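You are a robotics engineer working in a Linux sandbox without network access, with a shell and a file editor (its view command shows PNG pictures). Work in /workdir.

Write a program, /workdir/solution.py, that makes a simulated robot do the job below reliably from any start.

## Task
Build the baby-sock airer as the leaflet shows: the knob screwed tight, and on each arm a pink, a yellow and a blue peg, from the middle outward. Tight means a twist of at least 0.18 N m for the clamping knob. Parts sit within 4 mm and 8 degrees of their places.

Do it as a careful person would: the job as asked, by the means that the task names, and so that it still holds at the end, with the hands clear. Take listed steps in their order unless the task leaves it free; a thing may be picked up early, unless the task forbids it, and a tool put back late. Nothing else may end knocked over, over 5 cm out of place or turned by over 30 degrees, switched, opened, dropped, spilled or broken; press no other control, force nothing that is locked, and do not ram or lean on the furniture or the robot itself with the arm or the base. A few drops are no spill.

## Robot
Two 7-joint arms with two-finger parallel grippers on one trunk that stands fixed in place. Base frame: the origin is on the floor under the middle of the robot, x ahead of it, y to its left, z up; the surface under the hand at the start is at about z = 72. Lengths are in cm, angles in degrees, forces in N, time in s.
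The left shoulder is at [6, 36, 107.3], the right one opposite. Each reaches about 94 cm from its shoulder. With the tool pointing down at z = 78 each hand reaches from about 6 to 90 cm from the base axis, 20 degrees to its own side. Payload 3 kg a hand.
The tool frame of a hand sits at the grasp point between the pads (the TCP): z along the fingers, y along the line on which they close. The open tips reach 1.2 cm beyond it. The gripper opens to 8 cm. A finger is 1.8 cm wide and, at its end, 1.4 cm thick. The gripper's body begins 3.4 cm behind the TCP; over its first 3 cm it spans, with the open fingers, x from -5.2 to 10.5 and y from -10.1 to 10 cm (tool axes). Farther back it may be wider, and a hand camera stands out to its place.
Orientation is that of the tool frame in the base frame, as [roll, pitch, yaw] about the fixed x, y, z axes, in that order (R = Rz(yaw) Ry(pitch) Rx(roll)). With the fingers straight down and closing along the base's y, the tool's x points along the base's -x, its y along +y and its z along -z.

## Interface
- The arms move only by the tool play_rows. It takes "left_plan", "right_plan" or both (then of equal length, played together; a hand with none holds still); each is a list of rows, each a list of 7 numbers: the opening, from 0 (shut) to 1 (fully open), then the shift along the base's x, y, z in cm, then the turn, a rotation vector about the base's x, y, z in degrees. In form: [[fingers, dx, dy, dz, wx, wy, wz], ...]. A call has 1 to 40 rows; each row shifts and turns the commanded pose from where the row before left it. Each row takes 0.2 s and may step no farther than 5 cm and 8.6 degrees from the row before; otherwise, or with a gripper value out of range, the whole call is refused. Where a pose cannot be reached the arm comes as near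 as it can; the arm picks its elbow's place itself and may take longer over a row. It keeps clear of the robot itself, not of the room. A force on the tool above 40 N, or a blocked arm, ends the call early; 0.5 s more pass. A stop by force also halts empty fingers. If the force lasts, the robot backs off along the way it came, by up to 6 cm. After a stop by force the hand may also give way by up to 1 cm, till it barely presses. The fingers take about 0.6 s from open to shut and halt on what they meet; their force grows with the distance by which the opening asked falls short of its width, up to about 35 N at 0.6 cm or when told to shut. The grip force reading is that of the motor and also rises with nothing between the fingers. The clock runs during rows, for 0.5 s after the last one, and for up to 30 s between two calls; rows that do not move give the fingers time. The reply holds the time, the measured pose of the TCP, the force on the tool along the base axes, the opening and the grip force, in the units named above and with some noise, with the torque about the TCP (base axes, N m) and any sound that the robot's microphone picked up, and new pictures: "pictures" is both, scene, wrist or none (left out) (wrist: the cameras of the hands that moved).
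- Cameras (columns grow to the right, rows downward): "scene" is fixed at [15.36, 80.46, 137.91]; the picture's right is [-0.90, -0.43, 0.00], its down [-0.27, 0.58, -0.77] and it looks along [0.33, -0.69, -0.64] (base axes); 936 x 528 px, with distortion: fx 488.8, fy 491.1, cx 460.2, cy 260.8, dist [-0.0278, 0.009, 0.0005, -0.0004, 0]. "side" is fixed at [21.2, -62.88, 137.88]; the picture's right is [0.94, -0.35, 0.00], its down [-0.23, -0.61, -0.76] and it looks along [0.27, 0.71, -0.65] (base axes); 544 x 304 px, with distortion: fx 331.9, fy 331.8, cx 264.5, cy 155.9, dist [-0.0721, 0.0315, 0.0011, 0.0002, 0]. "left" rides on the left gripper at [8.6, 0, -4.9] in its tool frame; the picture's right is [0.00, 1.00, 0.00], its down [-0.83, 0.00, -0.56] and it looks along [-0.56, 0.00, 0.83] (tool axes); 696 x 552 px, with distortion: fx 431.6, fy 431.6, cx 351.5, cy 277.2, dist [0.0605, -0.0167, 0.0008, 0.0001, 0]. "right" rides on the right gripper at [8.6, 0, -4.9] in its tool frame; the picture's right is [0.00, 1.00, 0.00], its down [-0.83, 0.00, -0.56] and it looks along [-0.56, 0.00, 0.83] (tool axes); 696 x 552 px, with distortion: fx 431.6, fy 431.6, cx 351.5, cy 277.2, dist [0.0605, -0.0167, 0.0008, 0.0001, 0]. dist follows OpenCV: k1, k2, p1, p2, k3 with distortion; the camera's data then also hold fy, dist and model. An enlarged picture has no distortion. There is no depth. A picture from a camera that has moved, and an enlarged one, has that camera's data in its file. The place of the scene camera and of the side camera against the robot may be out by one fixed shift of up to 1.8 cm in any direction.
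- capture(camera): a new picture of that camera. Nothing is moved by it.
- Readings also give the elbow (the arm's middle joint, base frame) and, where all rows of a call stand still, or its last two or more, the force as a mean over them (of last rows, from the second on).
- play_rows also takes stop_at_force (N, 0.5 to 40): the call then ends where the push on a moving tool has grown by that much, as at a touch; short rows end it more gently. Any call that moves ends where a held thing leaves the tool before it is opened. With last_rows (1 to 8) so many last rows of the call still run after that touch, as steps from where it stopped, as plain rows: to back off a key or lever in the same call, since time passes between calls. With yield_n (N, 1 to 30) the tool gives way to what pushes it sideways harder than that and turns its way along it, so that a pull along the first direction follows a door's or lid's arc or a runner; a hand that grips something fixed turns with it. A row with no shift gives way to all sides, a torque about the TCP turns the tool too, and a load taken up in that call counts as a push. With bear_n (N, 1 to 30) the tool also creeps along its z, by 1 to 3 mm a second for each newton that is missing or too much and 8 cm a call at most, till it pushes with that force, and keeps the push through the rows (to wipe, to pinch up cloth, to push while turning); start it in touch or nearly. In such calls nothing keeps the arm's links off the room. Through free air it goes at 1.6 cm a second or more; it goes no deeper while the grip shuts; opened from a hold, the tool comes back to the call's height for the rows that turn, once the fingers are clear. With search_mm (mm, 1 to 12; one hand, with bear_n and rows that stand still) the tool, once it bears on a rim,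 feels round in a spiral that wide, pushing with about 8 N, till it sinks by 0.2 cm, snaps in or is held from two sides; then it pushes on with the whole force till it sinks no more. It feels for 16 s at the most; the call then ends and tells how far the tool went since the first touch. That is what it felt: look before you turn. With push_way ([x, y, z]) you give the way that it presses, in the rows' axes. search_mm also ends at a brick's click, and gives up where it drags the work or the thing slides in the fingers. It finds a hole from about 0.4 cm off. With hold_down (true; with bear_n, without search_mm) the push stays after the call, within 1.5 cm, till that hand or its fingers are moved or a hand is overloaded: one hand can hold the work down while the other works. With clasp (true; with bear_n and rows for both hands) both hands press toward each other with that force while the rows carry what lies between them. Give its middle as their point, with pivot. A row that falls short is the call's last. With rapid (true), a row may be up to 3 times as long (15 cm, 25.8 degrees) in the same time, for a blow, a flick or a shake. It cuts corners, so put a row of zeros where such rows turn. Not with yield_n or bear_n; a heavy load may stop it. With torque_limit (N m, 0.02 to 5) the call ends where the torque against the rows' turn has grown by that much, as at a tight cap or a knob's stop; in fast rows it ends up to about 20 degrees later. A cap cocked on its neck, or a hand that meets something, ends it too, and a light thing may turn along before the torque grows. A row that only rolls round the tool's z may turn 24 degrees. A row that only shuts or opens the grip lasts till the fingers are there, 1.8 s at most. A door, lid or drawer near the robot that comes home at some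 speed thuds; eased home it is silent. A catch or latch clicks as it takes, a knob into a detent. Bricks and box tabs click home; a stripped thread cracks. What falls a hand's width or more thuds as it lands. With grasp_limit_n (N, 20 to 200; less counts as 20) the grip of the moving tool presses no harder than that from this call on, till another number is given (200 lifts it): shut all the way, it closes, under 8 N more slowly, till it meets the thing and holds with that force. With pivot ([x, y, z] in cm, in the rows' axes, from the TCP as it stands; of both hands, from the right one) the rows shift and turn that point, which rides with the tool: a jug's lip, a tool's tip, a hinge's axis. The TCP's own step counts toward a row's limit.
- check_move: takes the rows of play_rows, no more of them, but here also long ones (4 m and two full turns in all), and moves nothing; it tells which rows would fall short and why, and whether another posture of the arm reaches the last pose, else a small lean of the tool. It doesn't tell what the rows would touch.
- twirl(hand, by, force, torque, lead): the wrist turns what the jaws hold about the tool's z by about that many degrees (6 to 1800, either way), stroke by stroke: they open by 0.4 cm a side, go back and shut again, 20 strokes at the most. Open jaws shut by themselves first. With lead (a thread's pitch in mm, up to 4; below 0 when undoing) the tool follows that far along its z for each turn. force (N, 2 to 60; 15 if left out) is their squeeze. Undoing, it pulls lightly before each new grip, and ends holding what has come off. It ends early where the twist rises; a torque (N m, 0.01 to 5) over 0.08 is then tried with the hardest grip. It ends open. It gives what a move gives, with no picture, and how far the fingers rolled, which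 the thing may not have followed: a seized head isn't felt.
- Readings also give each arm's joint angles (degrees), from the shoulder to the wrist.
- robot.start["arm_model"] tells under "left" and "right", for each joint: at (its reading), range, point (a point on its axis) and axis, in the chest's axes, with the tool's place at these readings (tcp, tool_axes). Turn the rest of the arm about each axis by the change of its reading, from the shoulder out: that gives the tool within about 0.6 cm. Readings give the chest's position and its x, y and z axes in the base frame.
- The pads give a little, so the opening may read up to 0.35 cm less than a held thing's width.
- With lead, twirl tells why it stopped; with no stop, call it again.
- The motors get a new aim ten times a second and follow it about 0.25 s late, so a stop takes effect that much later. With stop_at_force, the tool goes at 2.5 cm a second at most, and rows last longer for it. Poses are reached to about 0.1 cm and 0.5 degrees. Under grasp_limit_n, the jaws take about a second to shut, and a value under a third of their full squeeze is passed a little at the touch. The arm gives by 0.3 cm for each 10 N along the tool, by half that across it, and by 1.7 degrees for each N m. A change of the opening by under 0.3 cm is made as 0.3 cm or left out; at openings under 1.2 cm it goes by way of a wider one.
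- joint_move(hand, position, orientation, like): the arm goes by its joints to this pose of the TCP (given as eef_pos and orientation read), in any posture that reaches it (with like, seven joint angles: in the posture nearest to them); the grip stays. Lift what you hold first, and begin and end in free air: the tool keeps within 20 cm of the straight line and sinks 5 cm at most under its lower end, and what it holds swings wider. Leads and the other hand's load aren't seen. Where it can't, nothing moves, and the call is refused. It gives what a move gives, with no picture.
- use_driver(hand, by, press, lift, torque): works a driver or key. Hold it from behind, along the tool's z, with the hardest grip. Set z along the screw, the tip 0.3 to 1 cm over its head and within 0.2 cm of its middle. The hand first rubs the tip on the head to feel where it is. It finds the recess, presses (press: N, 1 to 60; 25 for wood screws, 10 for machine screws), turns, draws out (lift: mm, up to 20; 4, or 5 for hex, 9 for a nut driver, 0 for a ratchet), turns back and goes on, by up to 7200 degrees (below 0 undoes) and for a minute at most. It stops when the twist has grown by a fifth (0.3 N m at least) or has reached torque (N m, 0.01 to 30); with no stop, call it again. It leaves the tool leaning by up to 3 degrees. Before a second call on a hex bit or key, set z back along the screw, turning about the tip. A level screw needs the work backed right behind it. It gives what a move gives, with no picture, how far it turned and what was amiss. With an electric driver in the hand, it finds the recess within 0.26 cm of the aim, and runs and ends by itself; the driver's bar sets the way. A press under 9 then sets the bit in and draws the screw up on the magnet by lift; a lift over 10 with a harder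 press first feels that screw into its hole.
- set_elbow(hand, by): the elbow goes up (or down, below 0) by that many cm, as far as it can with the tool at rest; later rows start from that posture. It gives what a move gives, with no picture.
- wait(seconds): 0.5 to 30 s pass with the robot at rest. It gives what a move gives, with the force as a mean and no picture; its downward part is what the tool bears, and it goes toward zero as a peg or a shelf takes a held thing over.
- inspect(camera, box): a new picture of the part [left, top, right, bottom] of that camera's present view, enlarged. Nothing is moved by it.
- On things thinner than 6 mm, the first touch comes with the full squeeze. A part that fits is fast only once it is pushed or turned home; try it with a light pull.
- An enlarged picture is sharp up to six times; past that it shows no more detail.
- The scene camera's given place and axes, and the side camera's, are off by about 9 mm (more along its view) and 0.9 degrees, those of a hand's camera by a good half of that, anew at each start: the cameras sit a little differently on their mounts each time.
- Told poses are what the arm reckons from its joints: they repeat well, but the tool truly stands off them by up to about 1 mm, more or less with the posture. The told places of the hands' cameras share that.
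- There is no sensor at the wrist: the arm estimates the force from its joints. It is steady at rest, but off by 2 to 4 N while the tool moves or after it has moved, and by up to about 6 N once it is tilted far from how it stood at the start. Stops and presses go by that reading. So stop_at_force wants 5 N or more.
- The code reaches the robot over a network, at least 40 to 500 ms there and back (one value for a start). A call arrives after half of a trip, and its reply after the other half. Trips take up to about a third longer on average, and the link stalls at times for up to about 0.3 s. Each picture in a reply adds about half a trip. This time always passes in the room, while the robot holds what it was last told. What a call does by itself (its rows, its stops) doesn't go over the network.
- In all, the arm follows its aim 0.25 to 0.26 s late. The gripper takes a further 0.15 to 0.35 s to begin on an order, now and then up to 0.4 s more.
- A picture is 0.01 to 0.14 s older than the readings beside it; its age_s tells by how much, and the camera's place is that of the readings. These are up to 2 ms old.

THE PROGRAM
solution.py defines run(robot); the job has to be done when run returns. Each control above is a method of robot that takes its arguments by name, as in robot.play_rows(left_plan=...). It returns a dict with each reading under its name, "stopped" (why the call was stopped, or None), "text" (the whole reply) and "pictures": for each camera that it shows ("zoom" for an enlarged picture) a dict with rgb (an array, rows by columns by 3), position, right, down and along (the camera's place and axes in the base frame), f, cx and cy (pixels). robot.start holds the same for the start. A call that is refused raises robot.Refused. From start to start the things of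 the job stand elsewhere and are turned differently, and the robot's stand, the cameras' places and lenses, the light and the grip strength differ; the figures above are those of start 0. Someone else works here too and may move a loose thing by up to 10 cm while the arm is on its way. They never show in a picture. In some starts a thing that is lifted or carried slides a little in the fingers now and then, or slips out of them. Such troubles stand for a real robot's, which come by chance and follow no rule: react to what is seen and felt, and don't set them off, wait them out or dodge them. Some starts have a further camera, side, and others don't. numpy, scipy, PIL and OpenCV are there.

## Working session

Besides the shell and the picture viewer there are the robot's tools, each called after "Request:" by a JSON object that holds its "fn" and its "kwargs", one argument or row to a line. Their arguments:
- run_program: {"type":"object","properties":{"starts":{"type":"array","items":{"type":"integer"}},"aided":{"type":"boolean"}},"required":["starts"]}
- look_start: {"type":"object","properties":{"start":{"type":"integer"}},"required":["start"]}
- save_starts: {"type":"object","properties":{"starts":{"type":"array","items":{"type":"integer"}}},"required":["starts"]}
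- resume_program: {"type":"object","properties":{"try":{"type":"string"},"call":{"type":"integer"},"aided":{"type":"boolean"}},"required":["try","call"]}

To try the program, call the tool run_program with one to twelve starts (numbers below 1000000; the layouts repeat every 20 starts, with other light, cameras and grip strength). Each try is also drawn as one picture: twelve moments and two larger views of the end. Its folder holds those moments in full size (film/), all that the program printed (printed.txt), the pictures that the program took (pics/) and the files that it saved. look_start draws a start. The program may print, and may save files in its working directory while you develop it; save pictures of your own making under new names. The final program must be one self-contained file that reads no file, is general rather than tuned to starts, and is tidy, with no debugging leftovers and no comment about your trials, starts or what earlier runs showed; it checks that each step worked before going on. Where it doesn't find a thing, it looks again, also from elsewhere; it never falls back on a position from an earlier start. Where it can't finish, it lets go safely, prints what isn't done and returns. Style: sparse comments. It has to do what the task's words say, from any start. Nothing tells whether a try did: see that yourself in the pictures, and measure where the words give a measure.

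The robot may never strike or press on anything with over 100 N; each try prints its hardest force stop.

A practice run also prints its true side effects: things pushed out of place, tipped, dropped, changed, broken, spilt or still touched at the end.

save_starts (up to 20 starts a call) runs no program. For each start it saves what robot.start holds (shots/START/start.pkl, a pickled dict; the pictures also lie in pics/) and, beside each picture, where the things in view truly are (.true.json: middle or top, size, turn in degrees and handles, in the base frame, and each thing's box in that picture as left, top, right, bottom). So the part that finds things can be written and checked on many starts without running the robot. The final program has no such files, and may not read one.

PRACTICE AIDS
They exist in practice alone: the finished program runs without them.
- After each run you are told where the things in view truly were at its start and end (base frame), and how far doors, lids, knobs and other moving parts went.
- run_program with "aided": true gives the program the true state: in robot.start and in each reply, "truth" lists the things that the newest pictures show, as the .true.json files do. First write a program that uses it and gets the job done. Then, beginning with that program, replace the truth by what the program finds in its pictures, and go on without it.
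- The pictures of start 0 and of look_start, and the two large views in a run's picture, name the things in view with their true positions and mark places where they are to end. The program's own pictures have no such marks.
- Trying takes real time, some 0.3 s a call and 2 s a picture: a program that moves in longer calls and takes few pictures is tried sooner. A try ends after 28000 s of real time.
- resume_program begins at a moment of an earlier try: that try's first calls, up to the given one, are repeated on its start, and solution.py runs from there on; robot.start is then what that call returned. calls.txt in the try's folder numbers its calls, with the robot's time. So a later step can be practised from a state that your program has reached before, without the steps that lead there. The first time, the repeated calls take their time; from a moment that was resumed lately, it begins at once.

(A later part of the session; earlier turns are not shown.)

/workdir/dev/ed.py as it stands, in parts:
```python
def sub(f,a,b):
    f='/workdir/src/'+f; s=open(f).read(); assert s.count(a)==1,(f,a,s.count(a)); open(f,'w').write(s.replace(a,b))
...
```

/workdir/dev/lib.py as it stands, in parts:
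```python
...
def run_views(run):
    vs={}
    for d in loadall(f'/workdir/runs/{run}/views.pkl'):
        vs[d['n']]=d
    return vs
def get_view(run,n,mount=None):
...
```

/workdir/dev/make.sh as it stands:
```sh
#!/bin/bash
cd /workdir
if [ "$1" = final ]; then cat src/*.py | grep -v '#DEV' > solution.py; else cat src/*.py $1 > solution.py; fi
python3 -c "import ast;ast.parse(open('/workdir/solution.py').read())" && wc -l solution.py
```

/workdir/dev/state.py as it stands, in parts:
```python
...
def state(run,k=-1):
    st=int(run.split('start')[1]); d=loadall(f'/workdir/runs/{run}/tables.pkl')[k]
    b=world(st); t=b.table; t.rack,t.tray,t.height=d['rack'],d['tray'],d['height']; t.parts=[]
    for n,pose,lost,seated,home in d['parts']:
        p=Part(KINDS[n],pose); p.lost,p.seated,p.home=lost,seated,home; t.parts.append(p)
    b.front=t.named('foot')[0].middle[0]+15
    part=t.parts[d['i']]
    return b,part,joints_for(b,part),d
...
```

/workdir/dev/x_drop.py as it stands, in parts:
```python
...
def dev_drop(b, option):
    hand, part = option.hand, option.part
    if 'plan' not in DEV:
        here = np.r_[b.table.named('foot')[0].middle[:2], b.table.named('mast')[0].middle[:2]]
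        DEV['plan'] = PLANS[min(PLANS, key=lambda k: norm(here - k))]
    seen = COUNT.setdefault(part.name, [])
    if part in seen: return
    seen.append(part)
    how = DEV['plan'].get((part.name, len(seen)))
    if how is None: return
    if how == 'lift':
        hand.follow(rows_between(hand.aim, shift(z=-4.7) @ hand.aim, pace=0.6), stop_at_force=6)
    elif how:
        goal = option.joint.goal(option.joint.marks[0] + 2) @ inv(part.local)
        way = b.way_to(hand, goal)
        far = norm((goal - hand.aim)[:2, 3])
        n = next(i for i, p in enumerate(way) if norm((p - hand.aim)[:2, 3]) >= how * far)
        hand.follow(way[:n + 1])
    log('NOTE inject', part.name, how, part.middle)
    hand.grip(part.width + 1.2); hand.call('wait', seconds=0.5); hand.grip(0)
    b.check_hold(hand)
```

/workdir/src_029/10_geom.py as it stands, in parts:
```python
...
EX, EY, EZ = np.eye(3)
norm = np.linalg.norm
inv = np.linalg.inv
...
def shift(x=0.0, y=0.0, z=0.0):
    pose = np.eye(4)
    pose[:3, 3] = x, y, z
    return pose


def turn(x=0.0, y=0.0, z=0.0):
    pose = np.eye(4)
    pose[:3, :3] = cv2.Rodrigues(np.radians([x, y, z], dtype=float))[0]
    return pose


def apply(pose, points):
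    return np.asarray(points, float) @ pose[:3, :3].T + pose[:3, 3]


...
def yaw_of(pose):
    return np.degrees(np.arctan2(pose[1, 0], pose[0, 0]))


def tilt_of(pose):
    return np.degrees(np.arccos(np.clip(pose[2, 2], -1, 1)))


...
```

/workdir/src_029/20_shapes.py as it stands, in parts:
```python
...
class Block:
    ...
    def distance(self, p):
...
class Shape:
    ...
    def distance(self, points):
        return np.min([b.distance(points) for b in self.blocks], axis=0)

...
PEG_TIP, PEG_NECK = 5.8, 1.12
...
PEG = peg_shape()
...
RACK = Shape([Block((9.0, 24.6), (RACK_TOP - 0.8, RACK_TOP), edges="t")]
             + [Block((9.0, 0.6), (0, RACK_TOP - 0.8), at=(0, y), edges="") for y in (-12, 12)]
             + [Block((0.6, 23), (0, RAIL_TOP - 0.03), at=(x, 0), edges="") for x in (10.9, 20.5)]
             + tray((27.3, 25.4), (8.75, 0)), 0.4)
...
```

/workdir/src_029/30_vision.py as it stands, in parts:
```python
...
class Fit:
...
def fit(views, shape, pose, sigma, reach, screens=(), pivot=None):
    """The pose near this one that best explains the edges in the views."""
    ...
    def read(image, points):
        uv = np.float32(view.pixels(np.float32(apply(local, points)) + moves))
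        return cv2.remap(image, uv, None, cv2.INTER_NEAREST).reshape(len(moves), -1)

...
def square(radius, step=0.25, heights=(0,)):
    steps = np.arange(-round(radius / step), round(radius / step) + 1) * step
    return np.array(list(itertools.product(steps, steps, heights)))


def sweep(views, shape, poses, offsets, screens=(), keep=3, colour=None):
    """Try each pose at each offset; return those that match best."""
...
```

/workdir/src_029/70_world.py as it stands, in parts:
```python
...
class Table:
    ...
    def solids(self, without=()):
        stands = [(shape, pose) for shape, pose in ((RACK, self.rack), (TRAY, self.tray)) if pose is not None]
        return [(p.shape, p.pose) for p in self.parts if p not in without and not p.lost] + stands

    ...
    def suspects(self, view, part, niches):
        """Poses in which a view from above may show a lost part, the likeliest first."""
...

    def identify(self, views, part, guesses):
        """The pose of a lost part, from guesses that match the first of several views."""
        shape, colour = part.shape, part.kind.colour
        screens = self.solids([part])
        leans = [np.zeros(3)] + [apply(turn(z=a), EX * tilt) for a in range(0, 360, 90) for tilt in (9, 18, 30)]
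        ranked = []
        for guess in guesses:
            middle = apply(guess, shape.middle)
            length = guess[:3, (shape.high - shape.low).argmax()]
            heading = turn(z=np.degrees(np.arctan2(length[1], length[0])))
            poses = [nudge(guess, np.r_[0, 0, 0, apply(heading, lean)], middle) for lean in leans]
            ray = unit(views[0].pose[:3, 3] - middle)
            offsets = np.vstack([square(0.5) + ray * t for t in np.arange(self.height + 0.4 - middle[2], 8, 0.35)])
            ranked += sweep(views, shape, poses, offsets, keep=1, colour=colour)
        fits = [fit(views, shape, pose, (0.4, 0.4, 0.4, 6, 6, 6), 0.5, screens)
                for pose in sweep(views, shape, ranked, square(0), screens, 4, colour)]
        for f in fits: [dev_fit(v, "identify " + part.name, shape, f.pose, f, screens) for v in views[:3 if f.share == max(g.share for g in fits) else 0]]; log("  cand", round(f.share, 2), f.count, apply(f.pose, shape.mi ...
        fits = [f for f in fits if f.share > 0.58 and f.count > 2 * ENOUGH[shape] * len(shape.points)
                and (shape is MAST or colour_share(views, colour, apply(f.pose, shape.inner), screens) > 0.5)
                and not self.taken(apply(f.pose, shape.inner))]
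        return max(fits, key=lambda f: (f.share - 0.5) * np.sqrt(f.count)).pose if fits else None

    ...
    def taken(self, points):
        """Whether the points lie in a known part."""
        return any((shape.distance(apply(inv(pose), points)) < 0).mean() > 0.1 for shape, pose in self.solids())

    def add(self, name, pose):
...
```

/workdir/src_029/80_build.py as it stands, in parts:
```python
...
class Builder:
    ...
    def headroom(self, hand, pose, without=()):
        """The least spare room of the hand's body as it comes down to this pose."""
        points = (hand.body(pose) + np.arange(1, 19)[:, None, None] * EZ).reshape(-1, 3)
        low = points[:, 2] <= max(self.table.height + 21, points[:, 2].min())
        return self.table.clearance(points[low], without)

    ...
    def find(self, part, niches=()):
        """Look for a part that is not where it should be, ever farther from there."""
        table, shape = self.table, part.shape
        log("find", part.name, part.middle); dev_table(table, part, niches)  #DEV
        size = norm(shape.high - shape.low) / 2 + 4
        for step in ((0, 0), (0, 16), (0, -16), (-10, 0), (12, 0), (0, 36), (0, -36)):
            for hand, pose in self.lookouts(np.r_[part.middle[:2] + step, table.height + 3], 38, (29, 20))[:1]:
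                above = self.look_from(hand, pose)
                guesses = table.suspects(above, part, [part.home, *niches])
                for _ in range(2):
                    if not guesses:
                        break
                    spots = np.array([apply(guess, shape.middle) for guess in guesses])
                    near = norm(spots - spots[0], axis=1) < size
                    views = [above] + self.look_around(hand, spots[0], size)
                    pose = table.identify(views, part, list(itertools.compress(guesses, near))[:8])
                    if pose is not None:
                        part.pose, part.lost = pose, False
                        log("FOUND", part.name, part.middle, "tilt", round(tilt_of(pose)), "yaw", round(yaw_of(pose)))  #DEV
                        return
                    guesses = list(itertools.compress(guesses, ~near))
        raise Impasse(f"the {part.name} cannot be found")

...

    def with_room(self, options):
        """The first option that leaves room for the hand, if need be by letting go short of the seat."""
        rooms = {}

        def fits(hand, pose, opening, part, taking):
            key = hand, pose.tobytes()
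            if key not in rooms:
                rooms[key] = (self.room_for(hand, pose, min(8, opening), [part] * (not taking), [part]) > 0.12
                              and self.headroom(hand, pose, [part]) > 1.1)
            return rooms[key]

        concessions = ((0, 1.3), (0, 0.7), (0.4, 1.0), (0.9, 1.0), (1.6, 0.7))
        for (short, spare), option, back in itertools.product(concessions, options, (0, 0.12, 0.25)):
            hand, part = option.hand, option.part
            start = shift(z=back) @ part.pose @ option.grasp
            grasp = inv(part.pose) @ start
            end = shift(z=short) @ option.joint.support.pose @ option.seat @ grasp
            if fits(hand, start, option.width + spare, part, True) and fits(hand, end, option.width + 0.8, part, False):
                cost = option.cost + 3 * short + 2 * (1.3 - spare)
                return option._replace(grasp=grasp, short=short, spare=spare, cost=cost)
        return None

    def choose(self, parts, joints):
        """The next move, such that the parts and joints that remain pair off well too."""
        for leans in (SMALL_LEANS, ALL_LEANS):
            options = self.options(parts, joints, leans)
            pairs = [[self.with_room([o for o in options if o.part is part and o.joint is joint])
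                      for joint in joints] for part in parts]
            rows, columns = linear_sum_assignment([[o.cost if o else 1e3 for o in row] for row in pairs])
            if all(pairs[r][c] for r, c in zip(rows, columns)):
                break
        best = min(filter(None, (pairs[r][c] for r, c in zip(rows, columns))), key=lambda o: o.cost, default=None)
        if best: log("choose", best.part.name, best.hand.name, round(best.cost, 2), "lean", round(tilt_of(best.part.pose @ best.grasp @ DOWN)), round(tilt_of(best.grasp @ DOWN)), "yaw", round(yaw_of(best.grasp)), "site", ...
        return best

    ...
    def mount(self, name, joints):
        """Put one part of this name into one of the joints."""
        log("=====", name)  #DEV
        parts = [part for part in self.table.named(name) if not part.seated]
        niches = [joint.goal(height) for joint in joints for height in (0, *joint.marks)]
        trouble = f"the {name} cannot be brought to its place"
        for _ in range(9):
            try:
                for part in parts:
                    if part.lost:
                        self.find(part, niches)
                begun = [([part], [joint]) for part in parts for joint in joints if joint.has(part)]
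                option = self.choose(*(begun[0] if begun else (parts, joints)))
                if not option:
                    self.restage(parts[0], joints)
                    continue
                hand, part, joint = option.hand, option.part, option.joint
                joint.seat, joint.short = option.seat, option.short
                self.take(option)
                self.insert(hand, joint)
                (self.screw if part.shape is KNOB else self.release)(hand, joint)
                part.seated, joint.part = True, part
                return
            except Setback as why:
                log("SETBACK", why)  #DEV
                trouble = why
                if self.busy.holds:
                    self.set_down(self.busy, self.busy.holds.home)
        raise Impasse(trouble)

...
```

```bash
cd /workdir && cat > /tmp/e.py <<'E'
exec(open('/workdir/dev/ed.py').read())
sub('70_world.py','''        """Whether the points lie in a known part."""
        return any((shape.distance(apply(inv(pose), points)) < 0).mean() > 0.1 for shape, pose in self.solids())
''','''        """Whether the points lie in a known solid; the rack's model has no slots for the pegs."""
        return any((shape.distance(apply(inv(pose), points)) < 0).mean() > (0.3 if shape is RACK else 0.1)
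                   for shape, pose in self.solids())
''')
sub('70_world.py','''    def identify(self, views, part, guesses):
        """The pose of a lost part, from guesses that match the first of several views."""''','''    def identify(self, views, part, guesses, niches):
        """The pose of a lost part: in one of the niches, or near a guess from the first view."""''')
sub('70_world.py','''                for pose in sweep(views, shape, ranked, square(0), screens, 4, colour)]
''','''                for pose in sweep(views, shape, ranked, square(0), screens, 4, colour)]
        fits += [fit(views, shape, pose, (0.2, 0.2, 0.1, 1, 1, 1), 0.3, screens)
                 for pose in sweep(views, shape, niches, square(0.6, 0.2), screens, 2, colour)]
''')
sub('80_build.py','''        size = norm(shape.high - shape.low) / 2 + 4
''','''        size = norm(shape.high - shape.low) / 2 + 4
        niches = [part.home, *niches] + [part.home @ shift(z=PEG_NECK)] * (shape is PEG)
''')
sub('80_build.py','table.suspects(above, part, [part.home, *niches])','table.suspects(above, part, niches)')
sub('80_build.py','list(itertools.compress(guesses, near))[:8])','list(itertools.compress(guesses, near))[:8], niches)')
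sub('80_build.py','def with_room(self, options):','def with_room(self, options, margin):')
sub('80_build.py','self.headroom(hand, pose, [part]) > 1.1)','self.headroom(hand, pose, [part]) > margin)')
sub('80_build.py','def choose(self, parts, joints):','def choose(self, parts, joints, margin=1.1):')
sub('80_build.py','if o.part is part and o.joint is joint])','if o.part is part and o.joint is joint], margin)')
sub('80_build.py','''                option = self.choose(*(begun[0] if begun else (parts, joints)))
''','''                task = begun[0] if begun else (parts, joints)
                option = self.choose(*task) or self.choose(*task, margin=0.6)
''')
E
python3 /tmp/e.py && cat > /tmp/t.py <<'E'
exec(open('/workdir/dev/state.py').read())
b,part,js,d=state('030_start35'); print(b.choose([part],js), b.choose([part],js,0.6) is not None)
for run in ('030_start21','030_start23'):
  b,part,js,d=state(run); ns=[n for n in run_views(run) if n>d['n']]; print(run,ns)
  niches=[part.home,*d['niches'],part.home@shift(z=PEG_NECK)]
  for k in (0,3):
    views=[get_view(run,n) for n in ns[k:k+3]]
    dev_fit=lambda *a:0
    g=b.table.suspects(views[0],part,niches)
    p=b.table.identify(views,part,g[:8],niches) if g else None
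    print('->',None if p is None else (apply(p,PEG.middle),tilt_of(p),yaw_of(p),yaw_of(part.home)))
E
python3 /tmp/t.py; grep -v ' \. ' runs/030_start23/log.txt | sed -n '/find pink/,$p' | grep -v ' fit ' | cut -c1-120 | head -40
```

```text
choose knob left 4.1 lean 39 40 yaw -120 site [0.177 0.306 1.771] spare 1.3 short 0
None True
030_start21 [157, 159, 161, 163, 165, 167, 169, 171, 173, 175, 177, 179, 181, 183, 185, 188, 190, 192, 194, 196, 198, 200, 202]
  suspect 1.22 [ 36.841 -24.111  77.588] 0 86
  suspect 1.01 [ 37.07  -24.088  77.795] 0 0
  suspect 0.89 [ 37.041 -24.111  76.468] 0 86
  cand 0.61 151 [ 37.29  -23.807  76.368] 8 1.0
  cand 0.68 155 [ 37.253 -23.612  76.415] 11 0.99
  cand 0.82 141 [ 37.087 -24.118  76.371] 1 1.0
  cand 0.46 256 [ 36.893 -23.986  77.563] 1 0.93
-> (array([ 37.087, -24.118,  76.371]), np.float64(0.8813293208689024), np.float64(86.56845972773586), np.float64(86.21090655998623))
  suspect 1.08 [ 37.041 -23.511  77.588] 0 86
  suspect 1.08 [ 37.041 -23.911  76.468] 0 86
  cand 0.6 168 [ 37.232 -24.261  76.901] 10 0.88
  cand 0.69 93 [ 37.083 -24.06   76.361] 0 0.88
  cand 0.35 248 [ 37.081 -24.221  77.617] 1 0.74
-> (array([ 37.083, -24.06 ,  76.361]), np.float64(0.17727429500975264), np.float64(86.29064547602115), np.float64(86.21090655998623))
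030_start23 [196, 198, 200, 203, 205, 207, 210, 212, 214, 217, 222, 224, 227, 232, 234, 237, 239, 241, 244]
  suspect 1.57 [44.602 -7.191 75.803] 0 0
  suspect 0.78 [42.502 -7.791 73.16 ] 85 11
  cand 0.57 471 [44.577 -7.075 75.509] 1 0.99
  cand 0.34 529 [42.478 -7.813 73.106] 87 0.53
-> None
  suspect 0.97 [44.346 -6.884 75.803] 0 0
  cand 0.56 618 [44.541 -6.996 75.473] 0 0.99
-> None
[193 522] find pink peg [44.51 -6.91 97.91]
[196 529]   suspect 1.57 [44.6  -7.19 75.8 ] 0 0
[196 529]   suspect 0.78 [42.5  -7.79 73.16] 85 11
[200 537]   cand 0.57 471 [44.58 -7.07 75.51] 1 0.99
[200 537]   cand 0.34 529 [42.48 -7.81 73.11] 87 0.53
[203 547]   suspect 0.97 [44.35 -6.88 75.8 ] 0 0
[207 557]   cand 0.56 618 [44.54 -7.   75.47] 0 0.99
[210 566]   suspect 1.03 [44.47 -7.16 75.8 ] 0 0
[214 574]   cand 0.51 603 [44.56 -7.03 75.45] 1 0.99
[217 586]   suspect 0.93 [44.69 -7.09 75.8 ] 0 0
[224 600]   cand 0.52 619 [44.56 -6.93 75.62] 0 0.98
[227 609]   suspect 0.95 [44.41 -7.19 75.8 ] 0 0
[227 609]   suspect 0.9 [39.91 -7.79 73.16] 85 11
[227 609]   suspect 0.84 [39.91 -7.79 73.16] 85 101
[227 609]   suspect 0.77 [46.22 -7.46 75.07] 85 169
[234 622]   cand 0.55 611 [44.55 -7.   75.47] 0 0.99
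[234 622]   cand 0.36 583 [45.66 -7.46 72.05] 52 0.49
[234 622]   cand 0.26 564 [42.21 -7.6  77.35] 65 0.58
[234 622]   cand 0.21 601 [42.06 -7.48 77.16] 65 0.56
[237 632]   suspect 0.81 [44.61 -6.58 73.16] 85 -11
[237 632]   suspect 0.76 [44.31 -7.48 73.16] 85 68
[241 645]   cand 0.17 624 [44.71 -4.3  76.32] 86 0.49
[244 655] NOTE Not finished: the pink peg cannot be found
```

```bash
cd /workdir && cat > /tmp/e.py <<'E'
exec(open('/workdir/dev/ed.py').read())
sub('70_world.py','''        leans = [np.zeros(3)] + [apply(turn(z=a), EX * tilt) for a in range(0, 360, 90) for tilt in (9, 18, 30)]
''','''        leans = [EZ * yaw for yaw in range(0, 180, 30)]
        leans += [apply(turn(z=a), EX * tilt) for a in range(0, 360, 90) for tilt in (9, 18, 30)]
''')
E
python3 /tmp/e.py; python3 /tmp/t.py | grep -- '->'; python3 - <<'E'
import re
s=open('/workdir/dev/x_drop.py').read()
print(s[:200])
E
cat dev/sum.py
```

```text
-> (array([ 37.087, -24.118,  76.371]), np.float64(0.8813293208689024), np.float64(86.56845972773586), np.float64(86.21090655998623))
-> (array([ 37.083, -24.06 ,  76.361]), np.float64(0.17727429500975264), np.float64(86.29064547602115), np.float64(86.21090655998623))
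-> (array([44.577, -7.047, 75.498]), np.float64(0.11868495033412221), np.float64(82.27120136308787), np.float64(90.77333456767613))
-> (array([44.527, -7.043, 75.466]), np.float64(0.25168569504001076), np.float64(83.44378035918649), np.float64(90.77333456767613))

PLANS = {(49.7, 7.2, 38.4, 31.1): {('pink peg', 1): 'lift', ('pink peg', 3): 0, ('yellow peg', 1): 0.5, ('blue peg', 2): 0.75}, (50.2, 8.2, 37.8, 31.7): {('pink peg', 2): 0.3, ('yellow peg', 2): 0.6,
import sys,glob,re
import numpy as np
for d in sorted(glob.glob(f'/workdir/runs/{sys.argv[1]}_start*'),key=lambda d:int(d.split('start')[1])):
    L=open(d+'/log.txt').read().splitlines(); print('##',d.split('/')[-1],L[-1][:12],'jiggles',sum('JIGGLE 0' in l for l in L),'+',sum('JIGGLE' in l and 'JIGGLE 0' not in l for l in L),'neck',sum(bool(re.search(r'lower \[.* 1\.[0-4]\d? *\] \[',l)) for l in L))
    for l in L:
        m=re.search(r'fit \d+ (.*) share ([\d.]+) of \d+ moved \[(.*?)\]',l)
        show=any(k in l for k in ('SETBACK','DROP','FOUND','] find','NOTE')) or ('twirl' in l and '-t' in sys.argv) or re.search(r'stopped in.*(limit|blocked|left the|leav)',l)
        if m and 'detect' not in l and 'rack' not in l and 'identify' not in l and '-f' in sys.argv:
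            v=np.array(m[3].split(),float); show=show or float(m[2])<0.62 or np.linalg.norm(v[:3])>1.3 or np.linalg.norm(v[3:])>6
        if show: print('  ',re.sub(r' +',' ',l)[:200])
```

```bash
cd /workdir && python3 - <<'E'
s=open('/workdir/dev/x_drop.py').read()
import re
head=s[:s.index('\nCOUNT')]
old=eval(head.split('=',1)[1]); keys=list(old)
P,Y,B='pink peg','yellow peg','blue peg'
new=[{(P,1):-4.7,(P,3):-3.5,(Y,1):-5.5,(B,2):-2.5},
{(P,2):0.3,(Y,2):-4.5,(B,3):-4},
{('arm',1):0,(P,1):-5,(Y,3):-3,(B,4):-4.2},
{('knob',1):0.2,(P,4):-4.9,(Y,1):-4.7,(B,1):-3.8},
{('hub',1):0,('arm',3):0,(P,1):-4.4,(B,1):-5.2},
{('dish',1):0,('arm',2):0,(Y,1):-4.8},
{('arm',4):0,('knob',1):0.3,(Y,4):-4.6},
{('knob',1):0.5,(B,1):-4.5},
{('hub',1):0.2,('knob',1):0.4,(P,2):-5},
{('dish',1):0.2,('arm',1):0,('arm',4):0,(B,4):-4},
{('knob',1):0.15,(Y,2):-2},
{('mast',1):0,('knob',1):0.6,(P,3):-4.3}]
s='\nPLANS = '+repr(dict(zip(keys,new)))+s[s.index('\nCOUNT'):]
s=s.replace("if how == 'lift':","if how < 0:").replace("shift(z=-4.7)","shift(z=how)")
open('/workdir/dev/x_drop.py','w').write(s)
E
dev/make.sh dev/x_drop.py
```

```text
1995 solution.py
```

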